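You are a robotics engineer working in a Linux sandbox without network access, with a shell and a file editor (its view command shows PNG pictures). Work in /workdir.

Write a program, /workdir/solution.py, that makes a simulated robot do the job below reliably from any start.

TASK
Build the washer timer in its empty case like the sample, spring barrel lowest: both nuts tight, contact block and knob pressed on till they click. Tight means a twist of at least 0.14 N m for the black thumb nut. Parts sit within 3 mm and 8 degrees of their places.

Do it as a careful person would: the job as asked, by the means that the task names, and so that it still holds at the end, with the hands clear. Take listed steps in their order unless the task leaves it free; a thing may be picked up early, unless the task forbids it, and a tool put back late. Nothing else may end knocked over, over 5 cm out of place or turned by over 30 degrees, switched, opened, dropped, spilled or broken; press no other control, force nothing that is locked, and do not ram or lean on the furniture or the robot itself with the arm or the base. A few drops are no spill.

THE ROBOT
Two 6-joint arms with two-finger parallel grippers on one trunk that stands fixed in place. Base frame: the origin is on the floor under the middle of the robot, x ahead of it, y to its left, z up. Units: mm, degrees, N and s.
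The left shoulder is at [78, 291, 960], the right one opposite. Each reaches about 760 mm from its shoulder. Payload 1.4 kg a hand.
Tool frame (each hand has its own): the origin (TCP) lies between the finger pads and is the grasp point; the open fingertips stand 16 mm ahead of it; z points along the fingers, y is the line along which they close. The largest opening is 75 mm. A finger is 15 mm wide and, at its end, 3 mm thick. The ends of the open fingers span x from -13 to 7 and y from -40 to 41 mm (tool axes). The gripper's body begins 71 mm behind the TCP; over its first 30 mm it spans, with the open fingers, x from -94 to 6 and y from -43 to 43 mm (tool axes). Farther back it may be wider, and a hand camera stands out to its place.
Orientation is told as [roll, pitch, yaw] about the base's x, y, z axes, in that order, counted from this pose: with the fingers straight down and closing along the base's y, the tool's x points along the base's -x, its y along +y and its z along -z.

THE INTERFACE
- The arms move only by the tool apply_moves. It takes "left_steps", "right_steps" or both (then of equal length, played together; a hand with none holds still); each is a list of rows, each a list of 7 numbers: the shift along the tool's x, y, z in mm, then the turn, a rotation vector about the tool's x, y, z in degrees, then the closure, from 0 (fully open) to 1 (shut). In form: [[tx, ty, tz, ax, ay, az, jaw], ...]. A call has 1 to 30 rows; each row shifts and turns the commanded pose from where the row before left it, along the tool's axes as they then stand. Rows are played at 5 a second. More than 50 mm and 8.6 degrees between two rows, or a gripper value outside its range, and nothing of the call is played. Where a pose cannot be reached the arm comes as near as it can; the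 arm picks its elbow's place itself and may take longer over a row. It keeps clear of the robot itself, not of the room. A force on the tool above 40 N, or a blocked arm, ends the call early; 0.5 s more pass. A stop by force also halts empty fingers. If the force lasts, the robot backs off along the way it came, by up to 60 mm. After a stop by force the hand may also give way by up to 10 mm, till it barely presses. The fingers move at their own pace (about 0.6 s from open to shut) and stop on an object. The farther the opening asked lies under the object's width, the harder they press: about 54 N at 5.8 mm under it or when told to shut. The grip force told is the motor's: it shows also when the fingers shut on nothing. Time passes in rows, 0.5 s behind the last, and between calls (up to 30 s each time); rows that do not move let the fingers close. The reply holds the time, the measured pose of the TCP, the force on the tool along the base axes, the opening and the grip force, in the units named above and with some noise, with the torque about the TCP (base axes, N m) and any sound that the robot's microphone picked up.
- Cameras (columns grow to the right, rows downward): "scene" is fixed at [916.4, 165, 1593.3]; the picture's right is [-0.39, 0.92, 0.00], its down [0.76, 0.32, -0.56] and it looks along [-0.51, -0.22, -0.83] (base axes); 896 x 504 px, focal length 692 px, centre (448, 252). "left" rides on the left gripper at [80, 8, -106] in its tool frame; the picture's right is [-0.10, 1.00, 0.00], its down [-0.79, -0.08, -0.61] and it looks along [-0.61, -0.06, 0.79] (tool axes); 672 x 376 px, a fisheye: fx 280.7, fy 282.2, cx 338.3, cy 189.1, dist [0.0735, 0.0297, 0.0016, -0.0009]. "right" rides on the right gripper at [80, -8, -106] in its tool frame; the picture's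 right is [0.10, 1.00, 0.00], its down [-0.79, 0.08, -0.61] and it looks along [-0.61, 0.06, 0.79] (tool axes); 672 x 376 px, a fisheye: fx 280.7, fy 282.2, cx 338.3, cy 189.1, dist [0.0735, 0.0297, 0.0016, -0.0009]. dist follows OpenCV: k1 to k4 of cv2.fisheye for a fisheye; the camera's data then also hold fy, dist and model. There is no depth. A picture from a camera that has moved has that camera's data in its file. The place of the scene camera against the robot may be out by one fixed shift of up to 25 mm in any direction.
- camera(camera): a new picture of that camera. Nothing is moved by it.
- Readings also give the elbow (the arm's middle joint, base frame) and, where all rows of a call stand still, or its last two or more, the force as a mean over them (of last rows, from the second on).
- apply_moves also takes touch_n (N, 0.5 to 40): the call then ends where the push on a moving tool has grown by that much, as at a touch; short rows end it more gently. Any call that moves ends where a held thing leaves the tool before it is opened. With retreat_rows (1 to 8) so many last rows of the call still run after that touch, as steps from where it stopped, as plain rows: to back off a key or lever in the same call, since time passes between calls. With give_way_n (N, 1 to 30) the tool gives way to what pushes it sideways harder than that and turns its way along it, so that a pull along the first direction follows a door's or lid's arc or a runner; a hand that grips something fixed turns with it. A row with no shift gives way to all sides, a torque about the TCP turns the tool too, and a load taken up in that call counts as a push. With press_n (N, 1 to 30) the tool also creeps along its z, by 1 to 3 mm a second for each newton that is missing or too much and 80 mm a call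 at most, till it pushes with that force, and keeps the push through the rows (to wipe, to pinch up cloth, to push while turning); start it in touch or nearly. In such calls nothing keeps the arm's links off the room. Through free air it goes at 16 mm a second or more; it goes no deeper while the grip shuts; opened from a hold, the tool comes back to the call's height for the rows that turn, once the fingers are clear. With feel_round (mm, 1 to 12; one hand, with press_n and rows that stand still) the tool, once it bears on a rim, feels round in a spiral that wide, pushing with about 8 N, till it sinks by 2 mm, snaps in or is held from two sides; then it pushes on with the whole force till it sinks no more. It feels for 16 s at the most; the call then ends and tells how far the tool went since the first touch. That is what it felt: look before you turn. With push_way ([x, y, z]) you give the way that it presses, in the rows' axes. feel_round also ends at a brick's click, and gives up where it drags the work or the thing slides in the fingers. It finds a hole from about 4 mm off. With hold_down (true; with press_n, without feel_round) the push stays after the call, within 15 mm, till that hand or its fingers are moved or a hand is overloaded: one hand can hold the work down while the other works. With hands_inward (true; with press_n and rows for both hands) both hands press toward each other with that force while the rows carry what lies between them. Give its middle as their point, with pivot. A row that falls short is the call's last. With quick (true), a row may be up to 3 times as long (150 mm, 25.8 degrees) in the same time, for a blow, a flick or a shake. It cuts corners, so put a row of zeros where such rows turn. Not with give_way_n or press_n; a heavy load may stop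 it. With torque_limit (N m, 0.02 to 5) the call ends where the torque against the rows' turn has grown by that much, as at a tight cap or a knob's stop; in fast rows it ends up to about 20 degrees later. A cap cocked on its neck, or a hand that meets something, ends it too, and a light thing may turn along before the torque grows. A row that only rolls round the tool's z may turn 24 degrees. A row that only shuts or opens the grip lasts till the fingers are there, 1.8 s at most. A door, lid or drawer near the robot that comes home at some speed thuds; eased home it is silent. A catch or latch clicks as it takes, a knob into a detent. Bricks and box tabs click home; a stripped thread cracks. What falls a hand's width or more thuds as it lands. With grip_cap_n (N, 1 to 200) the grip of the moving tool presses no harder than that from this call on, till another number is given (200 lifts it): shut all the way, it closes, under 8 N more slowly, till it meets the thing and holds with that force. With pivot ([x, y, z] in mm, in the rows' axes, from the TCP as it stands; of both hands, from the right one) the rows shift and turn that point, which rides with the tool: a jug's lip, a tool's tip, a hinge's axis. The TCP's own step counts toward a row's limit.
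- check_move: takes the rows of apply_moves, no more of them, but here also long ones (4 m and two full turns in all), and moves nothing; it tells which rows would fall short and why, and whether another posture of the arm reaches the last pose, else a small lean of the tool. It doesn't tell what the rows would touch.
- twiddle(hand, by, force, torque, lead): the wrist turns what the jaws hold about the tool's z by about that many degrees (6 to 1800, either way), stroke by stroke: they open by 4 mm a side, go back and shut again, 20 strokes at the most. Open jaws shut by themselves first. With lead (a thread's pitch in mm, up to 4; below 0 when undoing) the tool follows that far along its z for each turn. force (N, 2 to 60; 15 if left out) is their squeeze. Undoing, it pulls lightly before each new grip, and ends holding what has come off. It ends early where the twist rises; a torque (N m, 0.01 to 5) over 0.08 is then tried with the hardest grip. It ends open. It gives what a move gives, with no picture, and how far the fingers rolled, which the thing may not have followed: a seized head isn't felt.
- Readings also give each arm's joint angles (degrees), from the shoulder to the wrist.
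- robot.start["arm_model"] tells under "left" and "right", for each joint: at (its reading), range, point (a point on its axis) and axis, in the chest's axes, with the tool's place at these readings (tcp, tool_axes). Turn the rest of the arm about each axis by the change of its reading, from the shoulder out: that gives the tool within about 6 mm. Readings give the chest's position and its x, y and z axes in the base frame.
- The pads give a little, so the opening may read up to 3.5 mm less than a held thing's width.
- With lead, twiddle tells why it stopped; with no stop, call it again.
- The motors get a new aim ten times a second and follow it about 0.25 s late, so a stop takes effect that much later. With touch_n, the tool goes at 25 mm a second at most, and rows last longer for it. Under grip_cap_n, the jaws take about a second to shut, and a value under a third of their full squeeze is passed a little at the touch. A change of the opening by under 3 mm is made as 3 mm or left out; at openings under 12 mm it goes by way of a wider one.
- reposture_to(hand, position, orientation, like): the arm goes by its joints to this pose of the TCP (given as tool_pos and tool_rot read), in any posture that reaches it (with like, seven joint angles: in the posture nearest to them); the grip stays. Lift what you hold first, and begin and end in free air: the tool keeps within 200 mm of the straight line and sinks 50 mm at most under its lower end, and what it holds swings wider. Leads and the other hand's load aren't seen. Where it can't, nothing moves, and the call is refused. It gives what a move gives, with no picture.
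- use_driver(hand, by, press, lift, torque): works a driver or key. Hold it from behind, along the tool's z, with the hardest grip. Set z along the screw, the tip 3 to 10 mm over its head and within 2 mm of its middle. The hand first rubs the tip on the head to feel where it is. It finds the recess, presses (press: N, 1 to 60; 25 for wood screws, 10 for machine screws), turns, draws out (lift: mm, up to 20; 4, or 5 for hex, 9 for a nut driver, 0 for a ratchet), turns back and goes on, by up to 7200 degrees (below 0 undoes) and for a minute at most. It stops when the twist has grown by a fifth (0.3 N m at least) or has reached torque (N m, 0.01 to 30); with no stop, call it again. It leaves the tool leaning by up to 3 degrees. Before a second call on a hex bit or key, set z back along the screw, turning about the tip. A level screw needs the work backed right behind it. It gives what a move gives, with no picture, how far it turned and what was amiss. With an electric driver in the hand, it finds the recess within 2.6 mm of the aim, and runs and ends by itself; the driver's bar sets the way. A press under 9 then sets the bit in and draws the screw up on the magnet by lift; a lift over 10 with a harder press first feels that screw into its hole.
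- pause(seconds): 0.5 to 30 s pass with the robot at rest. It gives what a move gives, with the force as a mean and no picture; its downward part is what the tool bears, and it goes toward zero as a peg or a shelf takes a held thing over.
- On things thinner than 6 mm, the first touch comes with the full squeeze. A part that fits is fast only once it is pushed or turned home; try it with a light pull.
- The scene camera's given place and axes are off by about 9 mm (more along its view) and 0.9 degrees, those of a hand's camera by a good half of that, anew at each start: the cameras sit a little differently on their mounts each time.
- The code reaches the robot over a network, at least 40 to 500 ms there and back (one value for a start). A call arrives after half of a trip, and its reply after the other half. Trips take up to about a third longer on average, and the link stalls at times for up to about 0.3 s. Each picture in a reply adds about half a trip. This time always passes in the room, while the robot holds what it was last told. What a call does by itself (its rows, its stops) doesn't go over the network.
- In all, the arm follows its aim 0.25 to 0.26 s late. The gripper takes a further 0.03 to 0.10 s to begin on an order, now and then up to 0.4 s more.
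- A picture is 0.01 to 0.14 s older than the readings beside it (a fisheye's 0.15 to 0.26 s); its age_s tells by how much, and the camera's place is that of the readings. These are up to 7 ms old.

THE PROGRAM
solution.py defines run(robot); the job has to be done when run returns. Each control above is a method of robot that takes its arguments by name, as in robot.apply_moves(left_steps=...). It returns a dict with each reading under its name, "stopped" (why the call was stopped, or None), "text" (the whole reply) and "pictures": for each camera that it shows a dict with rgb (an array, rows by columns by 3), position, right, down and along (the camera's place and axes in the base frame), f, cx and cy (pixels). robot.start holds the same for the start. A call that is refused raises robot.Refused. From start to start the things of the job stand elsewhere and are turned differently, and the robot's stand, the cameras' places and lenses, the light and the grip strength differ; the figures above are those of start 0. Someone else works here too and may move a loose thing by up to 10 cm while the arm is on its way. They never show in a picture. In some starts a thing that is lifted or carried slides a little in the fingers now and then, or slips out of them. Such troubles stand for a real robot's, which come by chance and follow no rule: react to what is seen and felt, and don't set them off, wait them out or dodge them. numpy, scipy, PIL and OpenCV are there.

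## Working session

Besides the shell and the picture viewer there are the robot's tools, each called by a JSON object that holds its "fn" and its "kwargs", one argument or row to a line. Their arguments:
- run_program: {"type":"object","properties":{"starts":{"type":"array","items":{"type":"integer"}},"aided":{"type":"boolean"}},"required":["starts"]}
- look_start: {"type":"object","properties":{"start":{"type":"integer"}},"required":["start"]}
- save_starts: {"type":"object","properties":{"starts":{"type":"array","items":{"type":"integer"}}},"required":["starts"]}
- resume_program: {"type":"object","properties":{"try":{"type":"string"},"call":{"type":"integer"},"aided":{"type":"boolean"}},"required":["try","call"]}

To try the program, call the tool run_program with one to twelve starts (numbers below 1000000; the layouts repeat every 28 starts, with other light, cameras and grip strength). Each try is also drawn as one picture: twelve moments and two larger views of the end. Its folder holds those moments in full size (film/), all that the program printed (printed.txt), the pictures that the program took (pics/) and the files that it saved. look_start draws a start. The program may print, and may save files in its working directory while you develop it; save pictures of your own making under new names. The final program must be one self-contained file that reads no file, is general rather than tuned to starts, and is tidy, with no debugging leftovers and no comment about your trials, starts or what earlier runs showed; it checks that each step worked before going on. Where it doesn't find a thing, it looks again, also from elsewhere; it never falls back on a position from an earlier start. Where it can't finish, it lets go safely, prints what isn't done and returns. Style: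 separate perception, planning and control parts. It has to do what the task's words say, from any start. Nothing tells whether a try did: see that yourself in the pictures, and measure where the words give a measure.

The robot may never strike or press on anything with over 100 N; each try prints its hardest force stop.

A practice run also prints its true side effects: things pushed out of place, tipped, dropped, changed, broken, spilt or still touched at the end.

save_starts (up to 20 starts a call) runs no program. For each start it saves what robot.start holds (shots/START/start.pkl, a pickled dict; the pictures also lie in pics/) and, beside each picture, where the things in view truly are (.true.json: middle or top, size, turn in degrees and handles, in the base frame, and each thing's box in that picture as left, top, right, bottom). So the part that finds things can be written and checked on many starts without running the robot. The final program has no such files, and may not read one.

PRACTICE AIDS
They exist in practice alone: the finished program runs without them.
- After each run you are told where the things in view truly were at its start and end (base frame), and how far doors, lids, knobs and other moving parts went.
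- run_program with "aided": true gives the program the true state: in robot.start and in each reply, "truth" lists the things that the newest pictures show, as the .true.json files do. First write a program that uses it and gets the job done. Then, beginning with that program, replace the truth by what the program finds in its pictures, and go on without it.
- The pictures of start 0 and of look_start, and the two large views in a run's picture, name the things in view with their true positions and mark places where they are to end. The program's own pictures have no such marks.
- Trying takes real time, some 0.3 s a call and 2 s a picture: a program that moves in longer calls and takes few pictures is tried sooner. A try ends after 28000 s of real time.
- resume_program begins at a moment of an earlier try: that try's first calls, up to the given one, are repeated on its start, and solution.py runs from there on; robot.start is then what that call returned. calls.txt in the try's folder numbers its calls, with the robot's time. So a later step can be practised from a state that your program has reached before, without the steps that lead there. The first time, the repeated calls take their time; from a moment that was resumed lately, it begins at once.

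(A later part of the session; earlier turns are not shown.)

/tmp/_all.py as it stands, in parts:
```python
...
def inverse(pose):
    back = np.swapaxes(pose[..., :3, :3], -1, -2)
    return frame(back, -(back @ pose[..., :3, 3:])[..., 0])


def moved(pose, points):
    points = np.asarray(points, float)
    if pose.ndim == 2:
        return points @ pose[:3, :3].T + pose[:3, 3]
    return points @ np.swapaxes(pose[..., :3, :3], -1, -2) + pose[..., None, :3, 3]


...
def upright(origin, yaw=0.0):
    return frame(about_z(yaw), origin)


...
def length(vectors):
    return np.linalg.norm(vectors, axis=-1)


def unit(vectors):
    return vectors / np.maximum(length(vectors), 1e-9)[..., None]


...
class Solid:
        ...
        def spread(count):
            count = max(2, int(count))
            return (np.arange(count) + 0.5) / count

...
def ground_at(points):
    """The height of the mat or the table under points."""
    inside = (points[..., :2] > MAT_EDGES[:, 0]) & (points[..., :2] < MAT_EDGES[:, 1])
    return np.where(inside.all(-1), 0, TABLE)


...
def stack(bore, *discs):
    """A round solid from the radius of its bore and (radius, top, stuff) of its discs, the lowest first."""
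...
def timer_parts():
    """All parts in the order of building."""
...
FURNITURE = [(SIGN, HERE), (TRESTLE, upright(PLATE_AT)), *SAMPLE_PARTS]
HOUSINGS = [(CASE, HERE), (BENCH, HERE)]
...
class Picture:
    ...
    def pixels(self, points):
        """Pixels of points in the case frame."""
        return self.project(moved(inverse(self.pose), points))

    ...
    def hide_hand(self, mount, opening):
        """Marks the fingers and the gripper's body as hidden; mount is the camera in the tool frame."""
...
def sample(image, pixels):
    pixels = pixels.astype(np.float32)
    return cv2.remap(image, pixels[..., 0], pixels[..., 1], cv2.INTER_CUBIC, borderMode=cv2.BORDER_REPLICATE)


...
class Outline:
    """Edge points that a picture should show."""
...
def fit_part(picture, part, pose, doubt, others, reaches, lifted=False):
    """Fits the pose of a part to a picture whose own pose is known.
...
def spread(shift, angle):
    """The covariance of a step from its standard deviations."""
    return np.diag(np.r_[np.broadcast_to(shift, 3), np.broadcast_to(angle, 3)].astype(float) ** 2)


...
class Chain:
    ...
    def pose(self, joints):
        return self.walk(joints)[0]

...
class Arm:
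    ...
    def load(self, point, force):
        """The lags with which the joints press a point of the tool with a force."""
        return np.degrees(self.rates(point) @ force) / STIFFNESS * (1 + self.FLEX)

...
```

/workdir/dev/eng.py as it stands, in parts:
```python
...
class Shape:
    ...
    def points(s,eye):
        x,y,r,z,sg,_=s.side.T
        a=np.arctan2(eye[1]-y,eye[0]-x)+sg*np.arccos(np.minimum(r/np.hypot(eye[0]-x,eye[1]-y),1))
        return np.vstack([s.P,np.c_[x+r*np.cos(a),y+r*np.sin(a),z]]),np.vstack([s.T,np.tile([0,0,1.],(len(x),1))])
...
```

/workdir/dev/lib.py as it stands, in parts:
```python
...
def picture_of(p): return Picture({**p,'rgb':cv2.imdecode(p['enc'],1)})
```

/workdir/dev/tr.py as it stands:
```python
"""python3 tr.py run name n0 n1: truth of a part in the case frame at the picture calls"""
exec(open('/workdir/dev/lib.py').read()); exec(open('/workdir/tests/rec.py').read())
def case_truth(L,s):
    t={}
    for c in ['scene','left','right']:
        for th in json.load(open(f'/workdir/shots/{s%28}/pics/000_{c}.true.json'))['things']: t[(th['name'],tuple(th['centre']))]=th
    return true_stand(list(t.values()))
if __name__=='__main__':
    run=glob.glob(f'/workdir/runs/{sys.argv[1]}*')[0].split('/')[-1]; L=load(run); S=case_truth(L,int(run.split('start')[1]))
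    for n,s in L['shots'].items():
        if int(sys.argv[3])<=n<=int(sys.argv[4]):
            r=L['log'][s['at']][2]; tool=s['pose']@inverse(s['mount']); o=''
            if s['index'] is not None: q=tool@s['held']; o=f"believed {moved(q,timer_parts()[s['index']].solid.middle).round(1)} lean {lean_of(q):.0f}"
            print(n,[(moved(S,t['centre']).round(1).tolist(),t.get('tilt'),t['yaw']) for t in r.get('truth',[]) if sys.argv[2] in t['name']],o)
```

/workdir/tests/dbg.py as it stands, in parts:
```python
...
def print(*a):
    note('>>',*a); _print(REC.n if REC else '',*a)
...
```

View /workdir/v/a.png

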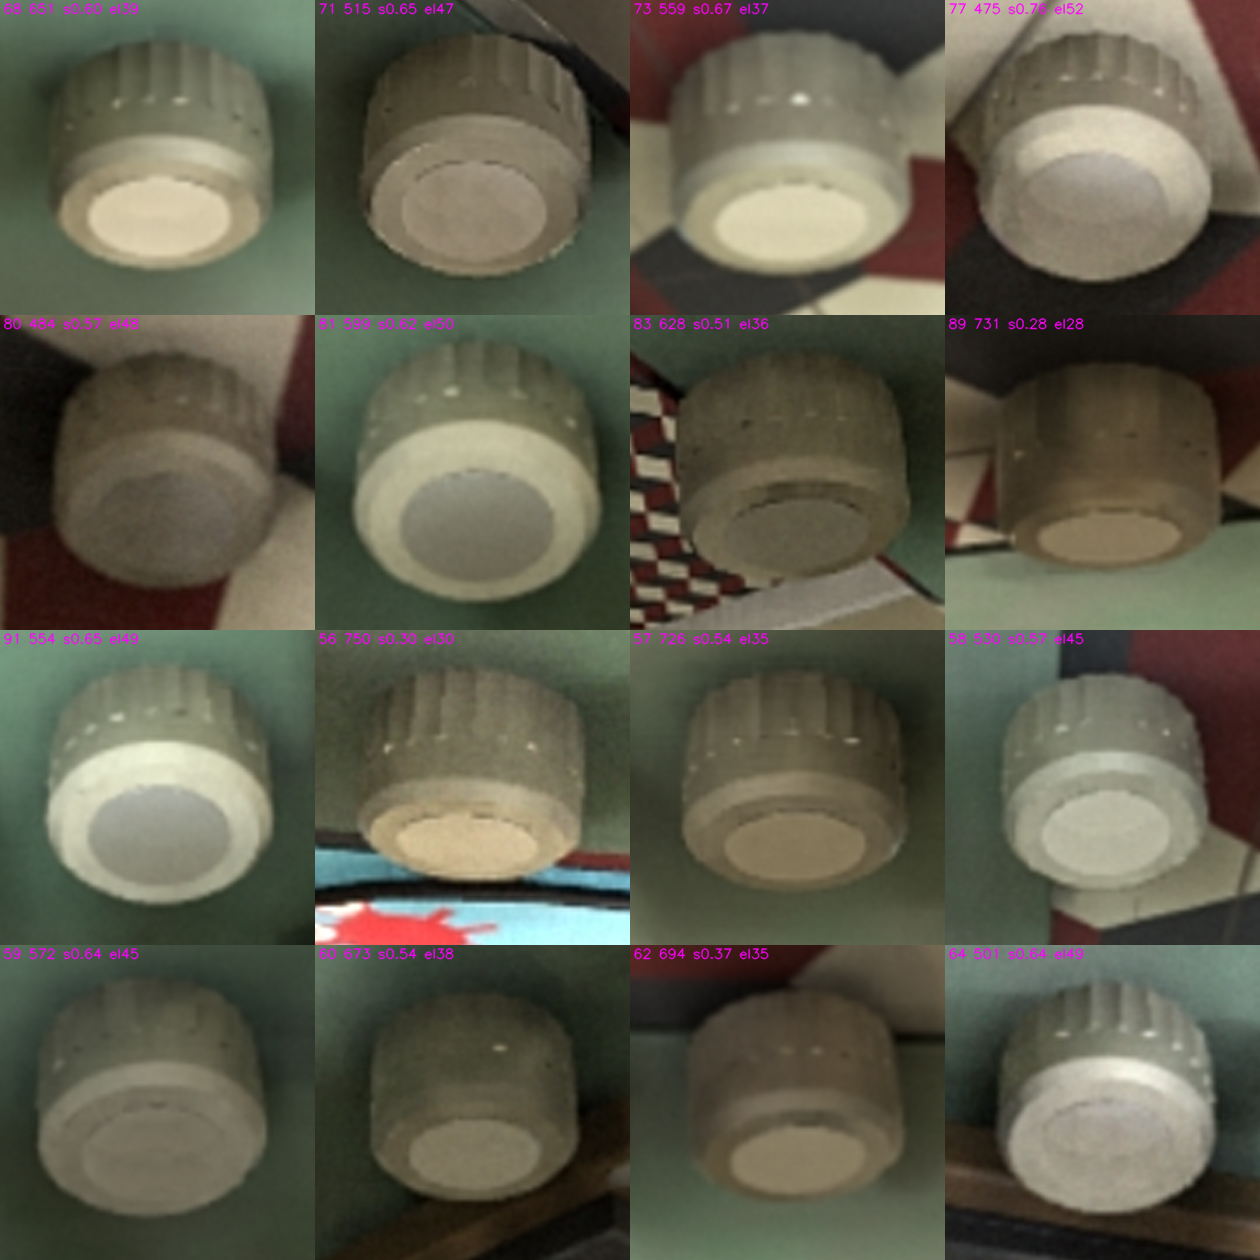

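```bash
cd /workdir/dev && cat ../tests/rec.py | head -40; cat > mkset.py <<'E'
"""dataset of measure pictures (resting) and held pictures"""
exec(open('/workdir/dev/tr.py').read().split("if __name__")[0])
import re
P=timer_parts(); names=[p.name for p in P]
out=[]
for run in sorted(glob.glob('/workdir/runs/027_*'))+sorted(glob.glob('/workdir/runs/026_*')):
    run=run.split('/')[-1]; L=load(run); S=case_truth(L,int(run.split('start')[1])); cur=None
    for l in open(f'/workdir/runs/{run}/notes.txt'):
        m=re.match(r'(\d+)\|\d+ == (.*?) (PULL|left|right)',l)
        if m: cur=m.group(2)
        m=re.match(r'(\d+)\|\d+\s+fit ([\d.]+)/(\d+) sink \S+ \[(.*?)\] \[(.*?)\]',l)
        h=re.match(r'(\d+)\|\d+\s+held ([\d.]+)/(\d+)',l)
        if not (m or h) or cur not in sys.argv[1].split(','): continue
        n=int((m or h).group(1)); s=L['shots'][n]; name,kw,r,ps=L['log'][s['at']]
        p=dict(list(ps.values())[0]); p.pop('rgb')
        if m:
            at=np.array(m.group(5).split(),float); was=at-np.array(m.group(4).split(),float)
            ks=[k for k in range(11) if names[k]==cur and s['parts'][k] is not None]
            if not ks: continue
            k=min(ks,key=lambda k:length(s['parts'][k][:3,3]-at))
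        else:
            k=s['index']; at=was=(s['pose']@inverse(s['mount'])@s['held'])[:3,3]
        key={'spring barrel':'barrel','thumb nut':'nut','switch cam':'cam'}.get(cur,cur)
        tr=[(moved(S,t['centre']),t.get('tilt')) for t in r.get('truth',[]) if key in t['name']]
        tr=min(tr,key=lambda t:length(t[0]-at)) if tr else None
        out.append(dict(run=run,n=n,pic=p,shot=s,k=k,at=at,was=was,truth=tr,held=bool(h),support=float((m or h).group(2))))
pickle.dump(out,open(sys.argv[2],'wb')); print(len(out))
E
python3 mkset.py knob /tmp/set_knob.pkl; python3 mkset.py "thumb nut" /tmp/set_nut.pkl; ls -la /tmp/set_*; df -h /tmp /workdir | tail -2
```

```text
import pickle, time
np.set_printoptions(suppress=True,precision=2,linewidth=200)
class Rec:
    def __init__(s,robot,start=None):
        s.robot=robot; s.start=start or robot.start; s.Refused=robot.Refused; s.log=[]; s.truth=robot.start.get('truth'); s.t=0
    def __getattr__(s,name):
        f=getattr(s.robot,name)
        def call(**kw):
            r=f(**kw); s.log.append((name,kw,{k:v for k,v in r.items() if k!='pictures'},{c:{k:(v if k!='rgb' else cv2.imencode('.png',v)[1]) for k,v in p.items()} for c,p in (r.get('pictures') or {}).items()}))
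            s.truth=r.get('truth') or s.truth; s.t=r.get('time_s',s.t)
            return r
        return call
    def save(s): pickle.dump(dict(start=s.start,log=s.log),open('log.pkl','wb'))
def extra(r):
    return [l for l in r['text'].split('\n') if l and not l.startswith(('left_','right_','time','chest','right joints','left joints','truth','stops so far'))]
def true_stand(truth):
    pl=[t for t in truth if 'plate' in t['name']][0]; d=0 if pl['yaw']<-70 else 45
    return inverse(upright(np.array(pl['centre'])+about_z(d)@[106.1,194.7,-12],d))
def true_pose(truth,name,stand,k=0):
    t=[t for t in truth if name in t['name']][k]
    return stand@upright([*t['centre'][:2],t['foot_top_z'][0]],t['yaw'])
def dump_state(obj,path,robot):
    class P(pickle.Pickler):
        def persistent_id(s,o):
            if o is robot: return ('robot',)
            if isinstance(o,type) and globals().get(o.__name__) is o: return ('cls',o.__name__)
    with open(path,'wb') as f: P(f).dump(obj)
def load_state(path,robot):
    class U(pickle.Unpickler):
        def persistent_load(s,k): return robot if k[0]=='robot' else globals()[k[1]]
    return U(open(path,'rb')).load()
163
327
-rw-r--r-- 1 agent agent  60184619 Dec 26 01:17 /tmp/set_knob.pkl
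-rw-r--r-- 1 agent agent 122669935 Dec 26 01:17 /tmp/set_nut.pkl
/dev/vda        252G  8.7G   73G  11% /
/dev/vda        252G  8.7G   73G  11% /
```

```bash
cd /workdir/dev && cat > kb.py <<'E'
exec(open('/workdir/dev/lib.py').read())
import copy
D=pickle.load(open(sys.argv[1],'rb')); P=timer_parts()
def pic_of(d):
    s=d['shot']; pic=picture_of(d['pic']); pic.pose=s['pose']; pic.hide_hand(s['mount'],s['opening']); return pic
def others_of(d):
    return HOUSINGS+FURNITURE+[(p.solid,q) for k,(p,q) in enumerate(zip(P,d['shot']['parts'])) if q is not None and k!=d['k']]
def variant(**k):
    part=copy.copy(P[10]); 
    if k.get('solid'): part.solid=k['solid']
    return part
_oo=outline_of
MODE='tops'
def outline_of(picture, solids, pose, others=(), width=2.0, tops_only=False):
    o=_oo(picture,solids,pose,others,width,tops_only and MODE=='tops')
    if tops_only and MODE=='nofoot':
        k=o.points[:,2]>2.5
        o=Outline(o.points[k],o.normals[k],o.contrast[k],o.stuff[k])
    return o
def bench(part,mode,show=False):
    global MODE; MODE=mode
    rows=[]
    for d in D:
        if d['held'] or d['truth'] is None or d['truth'][1]>2: continue
        pic=d.setdefault('P',None) or pic_of(d); t=d['truth'][0]; z=float(ground_at(t))
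        ah=unit((t-pic.pose[:3,3])*(1,1,0)); el=np.degrees(np.arcsin(-unit(t-pic.pose[:3,3])[2]))
        res=[]
        for off in (-3,0,3):
            st=upright((t[0]+off*ah[0],t[1]+off*ah[1],z))
            f=fit_part(pic,part,st,spread((4,4,0.25),(0.5,0.5,0.01)),others_of(d),(6,4,3,2,1.5))
            res.append(((f.pose[:3,3]-t)@ah,f.support))
        rows.append((el,*np.array(res).T.ravel()))
        if show and np.abs(np.array(res)[:,0]).max()>2.5: print(d['run'],d['n'],np.round(rows[-1],2))
    R=np.array(rows)
    for lo,hi in ((0,38),(38,48),(48,90)):
        r=R[(R[:,0]>=lo)&(R[:,0]<hi)]; e=r[:,1:4]
        print(f'  el {lo}-{hi} n {len(r)} bias {np.median(e):.2f} sd {e.std():.2f} ptp {np.ptp(e,axis=1).mean():.2f} >2.5: {np.mean(np.abs(e)>2.5):.2f} support {r[:,4:].mean():.2f} q10 {np.quantile(r[:,4:],.1):.2f}')
if __name__=='__main__':
    for name,solid in (('old',None),('cap',stack(0,(15.75,16.7,'cream'),(13.9,18.7,'cream'),(9.7,19.0,'steel')))):
        for mode in ('tops','nofoot','all'):
            print(name,mode); bench(variant(solid=solid),mode)
E
time python3 kb.py /tmp/set_knob.pkl
```

```text
old tops
  el 0-38 n 28 bias 1.09 sd 2.36 ptp 3.16 >2.5: 0.23 support 0.39 q10 0.21
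  el 38-48 n 27 bias 0.23 sd 0.72 ptp 0.05 >2.5: 0.00 support 0.68 q10 0.59
  el 48-90 n 28 bias 0.19 sd 0.99 ptp 0.77 >2.5: 0.04 support 0.79 q10 0.58
old nofoot
  el 0-38 n 28 bias 0.66 sd 2.07 ptp 2.78 >2.5: 0.23 support 0.37 q10 0.22
  el 38-48 n 27 bias 0.22 sd 0.75 ptp 0.12 >2.5: 0.00 support 0.59 q10 0.50
  el 48-90 n 28 bias 0.19 sd 0.97 ptp 0.75 >2.5: 0.04 support 0.71 q10 0.51
old all
  el 0-38 n 28 bias 0.73 sd 1.31 ptp 1.24 >2.5: 0.10 support 0.39 q10 0.20
  el 38-48 n 27 bias 0.21 sd 0.69 ptp 0.11 >2.5: 0.00 support 0.57 q10 0.44
  el 48-90 n 28 bias 0.13 sd 0.86 ptp 0.54 >2.5: 0.02 support 0.61 q10 0.48
cap tops
  el 0-38 n 28 bias 1.31 sd 1.26 ptp 1.12 >2.5: 0.10 support 0.49 q10 0.31
  el 38-48 n 27 bias 0.50 sd 1.01 ptp 0.49 >2.5: 0.04 support 0.61 q10 0.48
  el 48-90 n 28 bias 0.15 sd 0.84 ptp 0.51 >2.5: 0.01 support 0.67 q10 0.54
cap nofoot
  el 0-38 n 28 bias 1.23 sd 1.23 ptp 1.10 >2.5: 0.10 support 0.44 q10 0.26
  el 38-48 n 27 bias 0.45 sd 0.88 ptp 0.32 >2.5: 0.02 support 0.56 q10 0.43
  el 48-90 n 28 bias 0.15 sd 0.83 ptp 0.51 >2.5: 0.01 support 0.62 q10 0.49
cap all
  el 0-38 n 28 bias 0.68 sd 1.15 ptp 0.93 >2.5: 0.07 support 0.46 q10 0.28
  el 38-48 n 27 bias 0.32 sd 0.85 ptp 0.34 >2.5: 0.02 support 0.54 q10 0.38
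  el 48-90 n 28 bias 0.11 sd 0.76 ptp 0.38 >2.5: 0.01 support 0.56 q10 0.44
real	0m39.364s
user	0m38.490s
sys	0m0.529s
```

```bash
cd /workdir/dev && cat > kb2.py <<'E'
exec(open('kb.py').read().split("if __name__")[0])
from scipy.optimize import minimize
MODE='all'
S=[d for d in D if not d['held'] and d['truth'] is not None and d['truth'][1]<2 and d['support']>0.45][::2]+[d for d in D if d['held'] and d['support']>0.5][::3]
for d in S: d['P']=pic_of(d); d['O']=others_of(d)
print(len(S))
def pose0(d):
    s=d['shot']
    return s['pose']@inverse(s['mount'])@s['held'] if d['held'] else upright(d['at'])
# radial edge profile: for circle (r,z) mean edge strength, separately near/far half
part=P[10]
R=np.arange(8,17.1,0.25); Z=np.arange(14,21,0.25)
acc=np.zeros((len(R),len(Z)))
ang=np.radians(np.arange(0,360,6))
for d in S:
    pic=d['P']; q=fit_part(pic,part,pose0(d),spread((1,1,0.25 if not d['held'] else 1),(0.5,0.5,0.01)),d['O'],(3,2,1.5),True).pose
    g=cv2.GaussianBlur(np.log(pic.image+0.05),(0,0),0.6); gx=cv2.Sobel(g,-1,1,0)/8; gy=cv2.Sobel(g,-1,0,1)/8
    m=np.sqrt((gx**2+gy**2).sum(-1)).astype(np.float32)
    for j,z in enumerate(Z):
        pts=np.stack([R[:,None]*np.cos(ang),R[:,None]*np.sin(ang),z+0*R[:,None]*ang],-1)
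        px=pic.pixels(pts@q[:3,:3].T+q[:3,3]); v=np.minimum(sample(m,px),0.08)
        acc[:,j]+=v.mean(1)
acc/=len(S)
print('     ',' '.join(f'{z:4.1f}' for z in Z[::2]))
for r,row in zip(R,acc): print(f'{r:5.2f}',' '.join(f'{1000*v:4.0f}' for v in row[::2]))
E
python3 kb2.py /tmp/set_knob.pkl
```

```text
36
      14.0 14.5 15.0 15.5 16.0 16.5 17.0 17.5 18.0 18.5 19.0 19.5 20.0 20.5
 8.00   33   34   34   35   34   33   32   30   27   24   21   24   30   35
 8.25   32   33   34   34   35   34   33   31   29   26   23   26   33   37
 8.50   32   32   33   34   35   35   34   33   31   28   26   30   36   40
 8.75   31   31   32   33   34   36   36   35   33   31   32   35   39   42
 9.00   30   30   31   32   33   36   37   37   36   36   41   43   42   43
 9.25   30   30   30   31   32   35   38   39   39   43   49   50   46   44
 9.50   30   30   30   30   31   33   37   40   44   52   56   55   50   45
 9.75   31   30   30   30   30   32   36   41   49   58   60   58   53   46
10.00   31   30   30   30   30   31   34   41   52   60   62   60   55   48
10.25   31   31   30   30   30   30   33   41   53   60   63   60   55   50
10.50   32   31   30   30   30   30   33   40   50   58   61   58   54   51
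10.75   32   31   31   31   31   31   34   39   45   52   56   54   52   52
11.00   33   32   32   31   32   33   35   39   41   45   47   48   50   53
11.25   34   32   32   33   34   35   37   38   38   38   38   43   49   53
11.50   34   33   33   34   36   38   39   38   36   33   31   39   48   54
11.75   35   34   34   35   38   40   40   38   34   29   29   38   47   54
12.00   36   36   35   37   39   41   42   39   33   27   29   38   47   54
12.25   38   37   37   38   40   42   43   39   33   27   33   39   47   53
12.50   41   39   38   39   41   43   43   40   33   31   37   42   46   52
12.75   44   41   40   40   41   43   43   40   36   40   43   45   48   52
13.00   47   45   43   41   41   42   42   41   42   50   50   49   50   52
13.25   49   48   46   43   41   41   41   43   51   58   57   54   53   53
13.50   52   52   49   46   43   41   40   46   59   63   62   59   57   54
13.75   54   55   53   49   45   41   41   51   62   66   66   64   60   56
14.00   55   56   56   53   48   42   44   55   62   66   68   67   62   56
14.25   56   57   57   56   53   47   50   57   61   66   68   68   64   57
14.50   56   58   59   58   57   56   57   58   60   64   67   68   64   57
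14.75   56   58   60   61   62   66   65   61   60   62   66   66   62   58
15.00   56   59   61   63   67   74   74   66   62   61   64   64   60   58
15.25   55   58   62   66   72   77   77   72   65   63   62   61   58   57
15.50   54   58   63   69   75   78   78   77   70   65   62   58   57   55
15.75   52   57   63   72   76   78   79   78   74   68   61   55   55   54
16.00   52   56   63   72   77   78   79   79   76   70   60   55   53   52
16.25   53   56   63   71   77   78   79   78   77   70   60   55   52   51
16.50   54   58   63   68   74   78   78   78   75   68   60   55   51   50
16.75   57   60   63   66   70   76   77   76   72   65   60   55   52   50
17.00   59   62   63   64   67   72   75   73   67   62   59   55   52   50
```

```bash
cd /workdir/dev && cat > kb3.py <<'E'
exec(open('kb.py').read().split("if __name__")[0])
for d in D: d['P']=pic_of(d)
for name,solid in (('cap',stack(0,(15.85,16.7,'cream'),(14.0,18.8,'cream'),(10.1,19.0,'steel'))),
                   ('cap2',stack(0,(15.85,16.7,'cream'),(14.0,18.9,'cream'),(10.1,18.92,'steel'))),):
    for mode in ('tops','all'):
        print(name,mode); bench(variant(solid=solid),mode,name=='cap2')
E
python3 kb3.py /tmp/set_knob.pkl
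```

```text
cap tops
  el 0-38 n 28 bias 1.32 sd 1.20 ptp 0.90 >2.5: 0.07 support 0.52 q10 0.42
  el 38-48 n 27 bias 0.49 sd 0.79 ptp 0.22 >2.5: 0.01 support 0.66 q10 0.49
  el 48-90 n 28 bias 0.16 sd 1.16 ptp 0.98 >2.5: 0.05 support 0.73 q10 0.48
cap all
  el 0-38 n 28 bias 0.82 sd 1.19 ptp 0.99 >2.5: 0.07 support 0.48 q10 0.29
  el 38-48 n 27 bias 0.39 sd 0.77 ptp 0.23 >2.5: 0.01 support 0.59 q10 0.42
  el 48-90 n 28 bias 0.09 sd 0.98 ptp 0.77 >2.5: 0.02 support 0.64 q10 0.42
cap2 tops
027_start80 481 [50.   -3.48  0.17  0.18  0.22  0.47  0.47]
027_start89 731 [24.64  2.51  2.58  2.68  0.59  0.59  0.59]
026_start56 750 [27.   -1.64 -1.58  2.53  0.64  0.64  0.35]
026_start59 570 [45.41 -3.29  0.17  0.19  0.14  0.42  0.42]
026_start59 572 [42.84 -1.99  0.51  2.75  0.17  0.16  0.17]
026_start60 673 [35.29 -0.25 -0.21  4.11  0.73  0.73  0.29]
026_start64 498 [50.34 -3.72  0.11  0.13  0.23  0.45  0.45]
026_start64 501 [46.31 -0.16 -0.14  3.01  0.55  0.55  0.25]
026_start64 507 [46.01 -0.22 -0.2   3.37  0.52  0.52  0.23]
026_start66 561 [31.18 -3.   -0.    3.    0.    0.    0.  ]
026_start66 563 [25.33 -3.   -0.    3.    0.    0.    0.  ]
026_start67 514 [50.35 -3.13  0.53  0.54  0.26  0.68  0.68]
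  el 0-38 n 28 bias 1.62 sd 1.33 ptp 0.97 >2.5: 0.11 support 0.56 q10 0.40
  el 38-48 n 27 bias 0.48 sd 0.99 ptp 0.60 >2.5: 0.05 support 0.65 q10 0.45
  el 48-90 n 28 bias 0.15 sd 1.06 ptp 0.90 >2.5: 0.04 support 0.73 q10 0.45
cap2 all
027_start77 471 [60.01 -2.31  0.6   3.    0.31  0.85  0.27]
026_start56 750 [27.   -1.66 -1.61  2.52  0.49  0.49  0.27]
026_start59 570 [45.41 -3.29  0.16  0.19  0.11  0.33  0.33]
026_start59 572 [42.84 -1.99  0.47  2.85  0.13  0.13  0.13]
026_start60 673 [35.29 -0.25 -0.21  4.09  0.57  0.57  0.22]
026_start64 498 [50.34 -3.72  0.07  0.09  0.19  0.39  0.39]
026_start66 561 [31.18 -3.   -0.    3.    0.    0.    0.  ]
026_start66 563 [25.33 -3.   -0.    3.    0.    0.    0.  ]
026_start67 514 [50.35 -2.61  0.39  0.4   0.27  0.67  0.67]
  el 0-38 n 28 bias 0.95 sd 1.17 ptp 0.94 >2.5: 0.07 support 0.51 q10 0.33
  el 38-48 n 27 bias 0.36 sd 0.86 ptp 0.34 >2.5: 0.02 support 0.60 q10 0.43
  el 48-90 n 28 bias 0.06 sd 1.01 ptp 0.81 >2.5: 0.04 support 0.64 q10 0.41
```

```bash
cd /workdir && cat src/35_planning.py
```

```text
# ======================================================================================
# Planning: room for the hand, grips and routes
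# ======================================================================================

class Relief:
    """The heights of the things on the table, each widened by several margins."""
    MARGINS = (1.5, 3, 5, 8, 22)
    CRAMP = np.array([np.inf, 5, 2, 0.7, 0, 0])     # the cost of keeping only so many of the margins
    CORNER, SIZE = np.array([-400, -500]), np.array([700, 1200])
    CLUTTER = Solid([(130, 300, -500, 700, 0, 35, "unknown")])

    def __init__(self, bodies, part=None):
        """The pin or shaft that goes through the part is left out."""
        height = np.full(self.SIZE[::-1], -20, np.float32)
        hulls = [moved(pose, hull) for solid, pose in (*bodies, (self.CLUTTER, HERE)) if solid is not TRUNK
                 for hull in solid.hulls()]
        for hull in sorted(hulls, key=lambda points: points[:, 2].max()):
            if hull[:, 2].max() > 0.5:
                cv2.fillConvexPoly(height, cv2.convexHull(self._cells(hull)), float(hull[:, 2].max()))
        if part is not None and part.round:
            cv2.circle(height, self._cells(part.seat[:3, 3]).tolist(), int(part.widths[0] / 2 - 1), -20, -1)
        discs = (cv2.getStructuringElement(cv2.MORPH_ELLIPSE, (2 * int(m) + 1,) * 2) for m in self.MARGINS)
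        self.layers = np.stack([cv2.dilate(height, disc) for disc in discs], -1)
        self.layers[..., -1] = np.maximum(self.layers[..., -1], 12)

    def _cells(self, points):
        return np.clip(np.round(points[..., :2]) - self.CORNER, 0, self.SIZE - 1).astype(np.int32)

    def depths(self, points):
        """How deep a set of points lies in the things, for each margin."""
        cells = self._cells(points)
        return (self.layers[cells[..., 1], cells[..., 0]] - points[..., 2:].astype(np.float32)).max(-2)

    def cramp(self, points):
        return self.CRAMP[(self.depths(points) < -1).sum(-1)]

    def rise(self, points):
        """How far a set of points has to be raised to move sideways freely."""
        return np.maximum(self.depths(points)[..., -1] + 8, 0)


TRUNK_ROOM = 10.0


def trunk_gap(points):
    """How near a set of points in the base frame comes to the trunk."""
    return length(points - np.clip(points, *TRUNK.boxes[0].T)).min(-1)


def overhang(points):
    """How far a set of points in the base frame has to go forward before it can rise past the trunk."""
    front, side, top = TRUNK.boxes[0, :, 1] + TRUNK_ROOM
    under = (np.abs(points[..., 1]) < side) & (points[..., 2] < top)
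    return np.maximum((front + TRUNK_ROOM - points[..., 0]) * under, 0).max(-1)


def way_out(model, points):
    """The shift that takes a set of points from under the trunk."""
    return overhang(moved(inverse(model.base()), points))[..., None] * model.base()[:3, 0]


def trunk_costs(model, tools, hand):
    """What the trunk adds to the cost of bringing the hand down to each tool pose."""
    tools = inverse(model.base()) @ tools
    costs, near = np.zeros(len(tools)), np.flatnonzero(tools[:, 0, 3] < 400)
    points = moved(tools[near], hand[near])
    out = overhang(points)[:, None, None]
    gap = np.min([trunk_gap(points + out * (share, 0, 0) + height * UP)
                  for share, height in ((0, 0), (0, 20), (0.5, 35))], 0)
    hidden = trunk_gap(moved(raised(tools[near], 15), np.linspace(CAMERA_AT, FINGERTIP, 12)))
    costs[near] = np.where(gap < TRUNK_ROOM, np.inf, (np.maximum(25 - gap, 0) / 10) ** 2)
    costs[near] += out[:, 0, 0] / 30 + np.maximum(12 - hidden, 0) / 6
    return costs


def strain(model, tools):
    """The cost of the arm's posture at tool poses; inf where it cannot or should not go."""
    joints = model.joints_for(tools, rounds=2)
    elbow = joints[..., ELBOW] + min(model.state[model.OFFSET][ELBOW], 0)
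    spare = np.minimum(joints - model.chain.limits[:, 0], model.chain.limits[:, 1] - joints).min(-1)
    outriggers = moved(inverse(model.base()) @ tools, [CAMERA_AT, (-44, 0, -166), (-94, 0, -90)])
    off_arms = (outriggers[..., 0] > 150).all(-1)
    cost = (np.maximum(48 - elbow, 0) / 10) ** 2 + (np.maximum(15 - spare, 0) / 8) ** 2
    cost += ((joints[..., 4] - 90) / 50) ** 2 + 5 * (elbow < 28)
    return np.where((elbow > 23) & (elbow < 150) & (spare > 5) & off_arms, cost, np.inf)


def softness(model, tools):
    """How far the commanded pose has to lie off each tool pose to press downwards with a newton."""
    pose, axes, points = model.chain.walk(model.joints_for(tools, rounds=1))
    rates = np.cross(axes, pose[..., None, :3, 3] - points)
    return length(np.sum(rates * np.radians(rates[..., 2] / STIFFNESS)[..., None], -2))


def above_ground(tools, hand):
    """The tool poses, raised where the hand would reach into the mat or the table."""
    lowest = np.sum(tools[..., None, 2, :3] * hand, -1).min(-1) + tools[..., 2, 3]
    return shifted(tools, np.maximum(ground_at(tools[..., :3, 3]) + 0.2 - lowest, 0)[..., None] * UP)


def pose_costs(model, tools, openings, relief):
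    """What it costs to bring the hand down to each tool pose; inf where that cannot be done."""
    flat, openings = tools.reshape(-1, 4, 4), np.broadcast_to(openings, tools.shape[:-2]).ravel()
    costs = np.full(len(flat), np.inf)
    steep = np.flatnonzero((flat[:, 2, 2] < -0.55) & (np.abs(flat[:, 2, 1]) < 0.4))
    for k in np.array_split(steep, len(steep) // 600 + 1):
        cost = strain(model, flat[k])
        k, cost = k[np.isfinite(cost)], cost[np.isfinite(cost)]
        if len(k):
            hand = hand_points(openings[k])
            low = above_ground(flat[k], hand)
            points = moved(low, hand)
            high = shifted(low, np.maximum(relief.rise(points), 30)[:, None] * UP + way_out(model, points))
            tilt = np.degrees(np.arcsin(-low[:, 2, 0]))
            cost = np.maximum(cost, strain(model, high)) + relief.cramp(points) + ((tilt - 10) / 28) ** 2
            cost += (np.maximum(18 - points[:, SHUT_HAND[:, 3] == 0, 2].min(1), 0) / 10) ** 2
            cost += trunk_costs(model, low, hand)
            costs[k] = np.where(low[:, 2, 3] - flat[k, 2, 3] < 4, cost, np.inf)
    return costs.reshape(tools.shape[:-2])


@dataclass
class Transfer:
    """One arm takes a part with one grip and puts it somewhere."""
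    side: str
    grip: np.ndarray        # the tool in the part's frame
    width: float            # of the part, between the fingers
    room: float             # how much wider the fingers open around it
    start: np.ndarray       # the part's poses
    end: np.ndarray
    final: bool             # the end is the part's seat
    cost: float             # of the whole route


TRANSFER_COST = 3.0
ASKEW_COST = 8.0    # a part that is taken askew sits askew in the fingers
FINGER_ROOM, LEAST_ROOM = 12.0, 4.5
SOFT_ARM = 6.0      # mm per N; an arm that gives much more counts as blocked before a push fit clicks
WEDGING = -2.0      # a finger that goes into a narrow gap shoves the part aside


def turns_of(part, step):
    return upright(np.zeros(3), np.arange(0.0, 360, step if part.round else 360))


def grip_costs(part, places, models, relief, room=FINGER_ROOM, step=10):
    """The costs of holding a part, by place, arm, turn and grip."""
    tools = places[:, None, None] @ turns_of(part, step)[:, None] @ part.grips
    return np.stack([pose_costs(model, tools, part.widths + room, relief) for model in models.values()], 1)


def is_hemmed_in(part, models, relief):
    return grip_costs(part, part.pose[None], models, relief).min() > 7


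def resting_places(part, relief):
    """Poses in which a part can be put down on the mat between two transfers."""
    grid = ground_grid((-140, -130), (50, 270), 10).reshape(-1, 3)
    spots = []
    for spot in grid[relief.depths(grid[:, None] + 36 * ALL_ROUND[:, :3, 0] * np.tile([1, 0.5], 18)[:, None])[:, 3] < 0]:
        if all(length(spot - other) > 45 for other in spots):
            spots.append(spot)
    spots = upright(np.reshape(spots, (-1, 3)))
    if part.round:
        return spots
    stances = [LYING, LEANING] if part.kind == "block" else [HERE]
    places = (spots[:, None, None] @ ALL_ROUND[::2, None] @ np.array(stances)).reshape(-1, 4, 4)
    outline = moved(places, part.solid.points[::4])
    return places[(relief.depths(outline)[:, 3] < 0) & (ground_at(outline) == 0).all(-1)]


def plan_transfer(part, models, relief, shunned=(), room=FINGER_ROOM, aside=False):
    """The first transfer of the cheapest route of a part to its seat; None if there is no route.

    models holds the ArmModel of each side; shunned lists earlier transfers that went wrong; aside asks
    for a route by way of a resting place.
    """
    step = 10 if room == FINGER_ROOM else 5
    sides, turns, places = list(models), turns_of(part, step), np.array([part.pose, part.seat])
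    costs = grip_costs(part, places[:1], models, relief, room, step)
    if not np.isfinite(costs.min()):
        return None
    costs = np.concatenate([costs, grip_costs(part, places[1:], models, relief, max(room, LEAST_ROOM), step)])
    if not part.round:
        square = np.abs(part.grips[:, :2, 1]).max(1) > 0.99
        awkward = (length(part.grips[:, :2, 3]) / 30) ** 2 + (part.kind == "block") * (part.grips[:, 2, 0] / 0.55) ** 4
        costs[1] += np.where(square, awkward, np.inf)
    if part.fastening == "click":
        tools = part.seat @ turns[:, None] @ part.grips
        costs[1] += [(softness(model, tools) / SOFT_ARM) ** 6 for model in models.values()]
    for transfer in shunned:
        for place, failed in enumerate((transfer.start, transfer.end)):
            off = step_of(inverse(failed @ transfer.grip) @ places[place] @ turns[:, None] @ part.grips)
            costs[place, sides.index(transfer.side)] += 2 * np.exp(-(length(off) / 25) ** 2)
    askew = lies_askew(part, part.pose)
    if aside or askew or costs.min(2).sum(0).min() > TRANSFER_COST + 2:
        rests = resting_places(part, relief)
        rests = rests[length(step_of(inverse(part.pose) @ rests)) > 15]
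        places = np.concatenate([places, rests])
        costs = np.concatenate([costs, grip_costs(part, rests, models, relief, step=step)])

    best = costs.min(2)
    to_go = np.where(np.arange(len(places)) == 1, 0, np.inf)
    for _ in range(3):
        onward = (best + to_go[:, None, None]).min(0)
        to_go = np.minimum(to_go, (best + onward).min((1, 2)) + TRANSFER_COST)
    totals = best[0] + best + to_go[:, None, None] + TRANSFER_COST
    totals[1] += ASKEW_COST * askew
    totals[:1 + aside] = np.inf
    if not np.isfinite(totals.min()):
        return None
    place, side, grip = np.unravel_index(totals.argmin(), totals.shape)
    start, end = (places[k] @ turns[costs[k, side, :, grip].argmin()] for k in (0, place))
    return Transfer(sides[side], part.grips[grip], part.widths[grip], max(room, LEAST_ROOM), start, end, place == 1,
                    totals.min())


@dataclass
class Pull:
    """One arm hooks a part from behind with its fingers a little open and draws it over the mat."""
    side: str
    opening: float
    hook: np.ndarray        # the tool behind the part
    way: np.ndarray         # the shift of the part
    cost: float             # with the transfer that follows


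HOOK_GAP = 6.0


def hooks(part, bearing):
    """Tool poses in which the backs of the fingers can draw a part along a bearing, and how awkward each is."""
    grid = np.meshgrid(np.arange(15.0, 51, 5), np.arange(-20.0, 21, 10), np.arange(-16.0, 17, 8))
    tilt, skew, roll = (values.ravel() for values in grid)
    corners = moved(part.pose, part.corners)
    tip = np.array([*corners.mean(0)[:2], 0.7 * corners[:, 2].min() + 0.3 * corners[:, 2].max()])
    facing = about_z(bearing + 180 + skew)
    forward = facing[:, :, 0]
    beyond = ((forward + np.outer(np.tan(np.radians(tilt)), UP)) @ (corners - tip).T).max(1)
    axes = facing @ turn(np.outer(roll, (1, 0, 0))) @ tool_axes(tilt, 0.0)
    return frame(axes, tip + beyond[:, None] * forward - axes @ FINGERTIP), (skew / 20) ** 2 + (roll / 12) ** 2


def plan_pull(part, models, relief, later):
    """The cheapest pull that brings a part to where a hand can take it among the later things, or None."""
    middle = moved(part.pose, part.solid.middle)
    core = middle + 0.7 * (moved(part.pose, part.solid.points) - middle)
    opening = 0.7 * length(part.corners[:, :2]).max()
    stations, pulls = np.arange(-HOOK_GAP, 190, 9), []
    for bearing in np.arange(0.0, 360, 5):
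        ways = stations[:, None] * about_z(bearing)[:, 0]
        ways = ways[:1 + np.cumprod(relief.depths(core + ways[1:, None])[:, 0] < 0).sum()]
        off_mat = np.cumsum((ground_at(core + ways[:, None]) < ground_at(middle)).any(-1)) > 0     # it may flip there
        tools, awkward = hooks(part, bearing)
        tools = shifted(tools, ways[:, None])
        for side, model in models.items():
            usable = np.isfinite(pose_costs(model, tools[0], opening, relief))
            if len(ways) > 4 and usable.any():
                costs = np.maximum.accumulate(pose_costs(model, tools[:, usable], opening, relief)) + awkward[usable]
                costs += (stations[:len(ways)] / 80 + 10 * off_mat + 2.5 * TRANSFER_COST)[:, None]
                pulls += [Pull(side, opening, tools[0, usable][costs[k].argmin()], ways[k], costs[k].min())
                          for k in range(4, len(ways), 3)]
    pulls = sorted((pull for pull in pulls if np.isfinite(pull.cost)), key=lambda pull: pull.cost)[:40]
    for pull in pulls:
        pull.cost += grip_costs(part, shifted(part.pose, pull.way)[None], models, later).min()
    return min((pull for pull in pulls if np.isfinite(pull.cost)), key=lambda pull: pull.cost, default=None)


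def plan_move(part, models, relief, failed, later=None):
    """The next Transfer or Pull for a part, or None; given the relief of later things, it is only moved clear."""
    shunned, aside = [move for move in failed if isinstance(move, Transfer)], later is not None
    transfer = plan_transfer(part, models, relief, shunned, FINGER_ROOM, aside)
    if transfer is not None and len(failed) < 4 and not is_hemmed_in(part, models, relief):
        return transfer
    for room in (LEAST_ROOM, WEDGING):
        transfer = transfer or plan_transfer(part, models, relief, shunned, room, aside)
    pull = plan_pull(part, models, relief, later or relief) if part.pose[2, 3] < 7 else None
    moves = sorted(filter(None, (transfer, pull)), key=lambda move: move.cost)
    return moves[len(failed) // 2 % len(moves)] if moves else None


@dataclass
class Strokes:
    """How an arm turns a nut: with one grip, from the first heading down to the last."""
    side: str
    seat: np.ndarray
    grip: np.ndarray
    first: float
    last: float

    def tools(self, headings):
        return turned(self.seat, headings) @ self.grip

    def arc(self, start, end):
        return self.tools(np.linspace(start, end, int(abs(end - start) / 14) + 2))

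    def heading_of(self, tool):
        middle = (self.first + self.last) / 2
        return middle + wrapped(yaw_of(level_axes(tool)) - middle)


def plan_strokes(nut, models, relief):
    """The longest strokes that an arm can make on a nut on its stud; None if there are none."""
    headings = np.arange(-360.0, 360, 5)
    grips = pinches(4)
    tools = turned(nut.seat, headings)[:, None] @ grips
    best, strokes = 0, None
    for side, model in models.items():
        costs = pose_costs(model, tools, nut.widths[0] + FINGER_ROOM, relief)
        for grip, cost in zip(grips, costs.T):
            for steps in range(6, 37, 2):
                worst = np.lib.stride_tricks.sliding_window_view(cost, steps + 1).max(1)
                worth = steps / (worst.min() + 4)
                if worth > best:
                    last = headings[worst.argmin()]
                    best, strokes = worth, Strokes(side, nut.seat, grip, last + 5 * steps, last)
    return strokes


def plan_view(model, mount, bodies, target, distance, elevation, swing=0.0):
    """A tool pose whose camera looks at a target as nearly as the arm allows from a distance and an elevation;
    swing turns the line of sight away from that from the shoulder."""
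    bearing = np.degrees(np.arctan2(*(target - model.shoulder_at)[1::-1])) + swing
    changes = np.stack(np.meshgrid(np.arange(-40, 301, 20), np.arange(-30, 31, 5), np.arange(-60, 61, 10)), -1)
    farther, steeper, aside = changes.reshape(-1, 3).T
    sight = mount[:3, :3] @ turn((13, 0, 0)) @ UP      # passes over the fingertips
    axes = tool_axes(np.degrees(np.arcsin(sight[2])) - elevation - steeper, bearing + aside)
    eyes = target - (distance + farther)[:, None] * (axes @ sight)
    tools = frame(axes, eyes - axes @ mount[:3, 3])
    to_base, relief, hand = inverse(model.base()), Relief(bodies), hand_points(FULL_OPENING)
    costs = strain(model, tools) + (farther / 50) ** 2 + (steeper / 10) ** 2 + (aside / 20) ** 2
    costs += (np.maximum(TRUNK.boxes[0, 0, 1] + 40 - moved(to_base, eyes)[:, 0], 0) / 12) ** 2
    usable = (k for k in np.argsort(costs)[:np.isfinite(costs).sum()]
              if not relief.rise(moved(raised(tools[k], -25), hand)) and trunk_gap(moved(to_base @ tools[k], hand)) > 25)
    for k in usable:
        if cast(bodies, eyes[k], unit(target - eyes[k])[None])[0][0] > length(target - eyes[k]) - 35:
            return tools[k]
    return None
```

```bash
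cd /workdir/dev && grep -n "thumb nut\|survey" ../runs/027_start70/notes.txt | cut -c1-200 | head -30; awk -F'|' '$1>=246 && $1<=272' ../runs/027_start70/notes.txt | cut -c1-170; cat st.py; cat c14.py
```

```text
17:34|84 survey sprin[-112.0 -80.0 0.0]0.56 white[-112.0 184.0 0.0]0.62 yello[-139.0 31.0 0.0]0.78 blue [-19.0 302.0 -3.0]0.68 brass[-28.0 144.0 0.0]0.83 switc[39.0 329.0 -3.0]0.56 conta[79.0 256.0 6.
223:234|500 survey top p[-107.0 -195.0 10.0]0.42 thumb[-87.0 254.0 0.0]0.48 thumb[71.0 -73.0 0.0]0.36 knob[-27.0 227.0 0.0]0.80
224:235|520 == thumb nut left 31 [71.0 -73.0 0.0] 50/-95 [-140.0 20.0 0.0] 50/-75 4.5
241:254|549 >> the thumb nut has shifted
242:255|551 == thumb nut PULL left 31 [72.1 -74.5 0.0] 47/-100 [14.6 82.7 0.0]
246:257|555 >> the thumb nut lies too near to other things for this grip
250:260|562 >> no hand can take the thumb nut
254:262|565 >> no hand can take the thumb nut
258:264|569 >> no hand can take the thumb nut
262:266|572 >> no hand can take the thumb nut
266:268|576 >> no hand can take the thumb nut
305:311|672 checkpoint thumb nut
306:311|672 == thumb nut left 6 [-87.0 254.0 0.0] 40/-20 [0.0 -60.0 56.7] 40/-60 12.0
384:497|1024 checkpoint thumb nut
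388:499|1028 >> no hand can take the thumb nut
392:501|1032 >> no hand can take the thumb nut
396:503|1035 >> no hand can take the thumb nut
400:505|1038 >> no hand can take the thumb nut
404:507|1042 >> no hand can take the thumb nut
408:509|1045 >> no hand can take the thumb nut
412:511|1048 >> no hand can take the thumb nut
416:513|1052 >> no hand can take the thumb nut
420:515|1055 >> no hand can take the thumb nut
424:517|1058 >> no hand can take the thumb nut
428:519|1062 >> no hand can take the thumb nut
432:521|1065 >> no hand can take the thumb nut
436:523|1068 >> no hand can take the thumb nut
440:525|1071 >> no hand can take the thumb nut
441:526|1078 >> not done: thumb nut, knob
248|541      cam surprised 0.24/398 s314
249|541      cam surprised 0.53/416 s84
249|541      cam rejected 0.53/416 s84 [0.0 0.0 0.0]
249|541    fit 0.30/39 sink 0.4 [-2.5 -30.1 -4.6] [72.2 -108.1 0.5] lean 16
250|545   !! stopped in row 8 (left hand): the arm was blocked (hand on something outside); the commanded pose is now the measured one
250|545   deepen 8.0
252|547   deepen 10.2
254|549      cam 0.42/404 s14 [-0.6 0.6 1.8]
254|549    fit 0.00/0 sink 0.3 [-2.4 -13.8 -1.3] [69.4 -121.6 -0.0] lean 0
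254|549 >> the thumb nut has shifted
255|551 == thumb nut PULL left 31 [72.1 -74.5 0.0] 47/-100 [14.6 82.7 0.0]
257|555      cam 0.66/590 s19 [1.9 -1.3 2.0]
257|555    sight 0.44 [-6.0 2.0 0.0]
257|555    fit 0.73/69 sink 0.3 [0.2 -0.0 0.0] [66.3 -72.6 0.0] lean 0
257|555 >> the thumb nut lies too near to other things for this grip
260|562      cam 0.77/724 s0 [-0.5 -0.0 0.1]
260|562    sight 0.43 [-1.0 1.0 0.0]
260|562    fit 0.83/65 sink 0.3 [0.4 -1.2 0.0] [65.7 -72.8 0.0] lean 0
260|562 >> no hand can take the thumb nut
262|565      cam 0.78/740 s7 [-0.0 0.3 -0.4]
262|565    sight 0.51 [0.0 0.0 0.0]
262|565    fit 0.87/65 sink 0.3 [0.3 -0.8 0.0] [66.0 -73.6 0.0] lean 0
262|565 >> no hand can take the thumb nut
264|569      cam 0.77/695 s10 [0.1 -0.3 0.4]
264|569    sight 0.46 [0.0 2.0 0.0]
264|569    fit 0.85/65 sink 0.3 [-0.2 -0.8 -0.0] [65.8 -72.4 0.0] lean 0
264|569 >> no hand can take the thumb nut
266|572      cam 0.78/739 s25 [0.8 -0.4 0.7]
266|572    sight 0.48 [0.0 1.0 0.0]
266|572    fit 0.88/65 sink 0.3 [0.1 -1.1 0.0] [65.8 -72.5 0.0] lean 0
266|572 >> no hand can take the thumb nut
268|576      cam 0.78/703 s3 [-0.2 0.1 -0.2]
268|576    sight 0.45 [0.0 0.0 0.0]
268|576    fit 0.86/64 sink 0.3 [-0.1 -0.9 -0.0] [65.7 -73.4 0.0] lean 0
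268|576 >> no hand can take the thumb nut
269|585 == top plate right 11 [-107.1 -194.7 10.0] 43/-75 [-10.0 170.0 0.0] 43/5 12.0
272|593      cam 0.73/679 s1 [0.5 -0.2 0.0]
272|593    sight 0.24 [0.0 2.0 0.0]
272|593    sight 0.13 [1.0 6.0 0.0]
272|593    fit 0.60/265 sink 0.3 [0.7 -1.4 -0.0] [-106.4 -194.1 10.0] lean 0
"""load a saved job state"""
exec(open('/workdir/dev/plans.py').read().split("if __name__")[0])
def state(run,n=None):
    fs=sorted(glob.glob(f'/workdir/runs/{run}/state_*.pkl'),key=lambda f:int(f.split('_')[-1][:-4])); f=fs[-1] if n is None else [f for f in fs if int(f.split('_')[-1][:-4])<=n][-1]
    class U(pickle.Unpickler):
        def persistent_load(s,k): return None if k[0]=='robot' else globals()[k[1]]
    job,n=U(open(f,'rb')).load(); fresh=timer_parts()
    for p,q in zip(job.world.parts,fresh): q.pose,q.done,q.mounted,q.score=p.pose,p.done,p.mounted,0
    job.world.parts=fresh
    return job
def show(u): return None if u is None else ('PULL',u.side,desc(u.hook),round(float(np.degrees(np.arcsin(u.hook[2,1])))),u.way.round(),round(u.cost,1)) if isinstance(u,Pull) else (u.side,u.room,desc(u.start@u.grip),desc(u.end@u.grip),u.grip[:2,3].round(),'seat' if u.final else u.end[:2,3],round(u.cost,1))
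from b2 import *
W,models,stand=setup(14); print(stand[:3,3],yaw_of(stand),[m.shoulder_at for m in models.values()])
for p in W.parts: print(p.name,p.pose[:3,3].round(1))
p=[q for q in W.parts if q.name=='thumb nut' and q.pose[0,3]>60][0]
for q in W.parts[:7]: q.pose=q.seat
rel=Relief(W.bodies(p),p)
for side,m in models.items():
  for room in (12,4.5):
    T=p.pose@turns_of(p,4.5)[:,None]@p.grips; op=20+room; f=T.reshape(-1,4,4)
    st=strain(m,f); pts=moved(f,hand_points(op)); dp=rel.depths(pts); pc=pose_costs(m,f,op,rel)
    ok=np.flatnonzero(np.isfinite(st)); print(side,room,len(ok),np.isfinite(pc).sum())
    for k in ok[np.argsort(dp[ok,0]+st[ok]/10)][:8]: print('   ',desc(f[k]),st[k].round(1),dp[k].round(1),pc[k], pts[k][np.argmax(rel.layers[rel._cells(pts[k])[:,1],rel._cells(pts[k])[:,0],0]-pts[k][:,2])].round())
```

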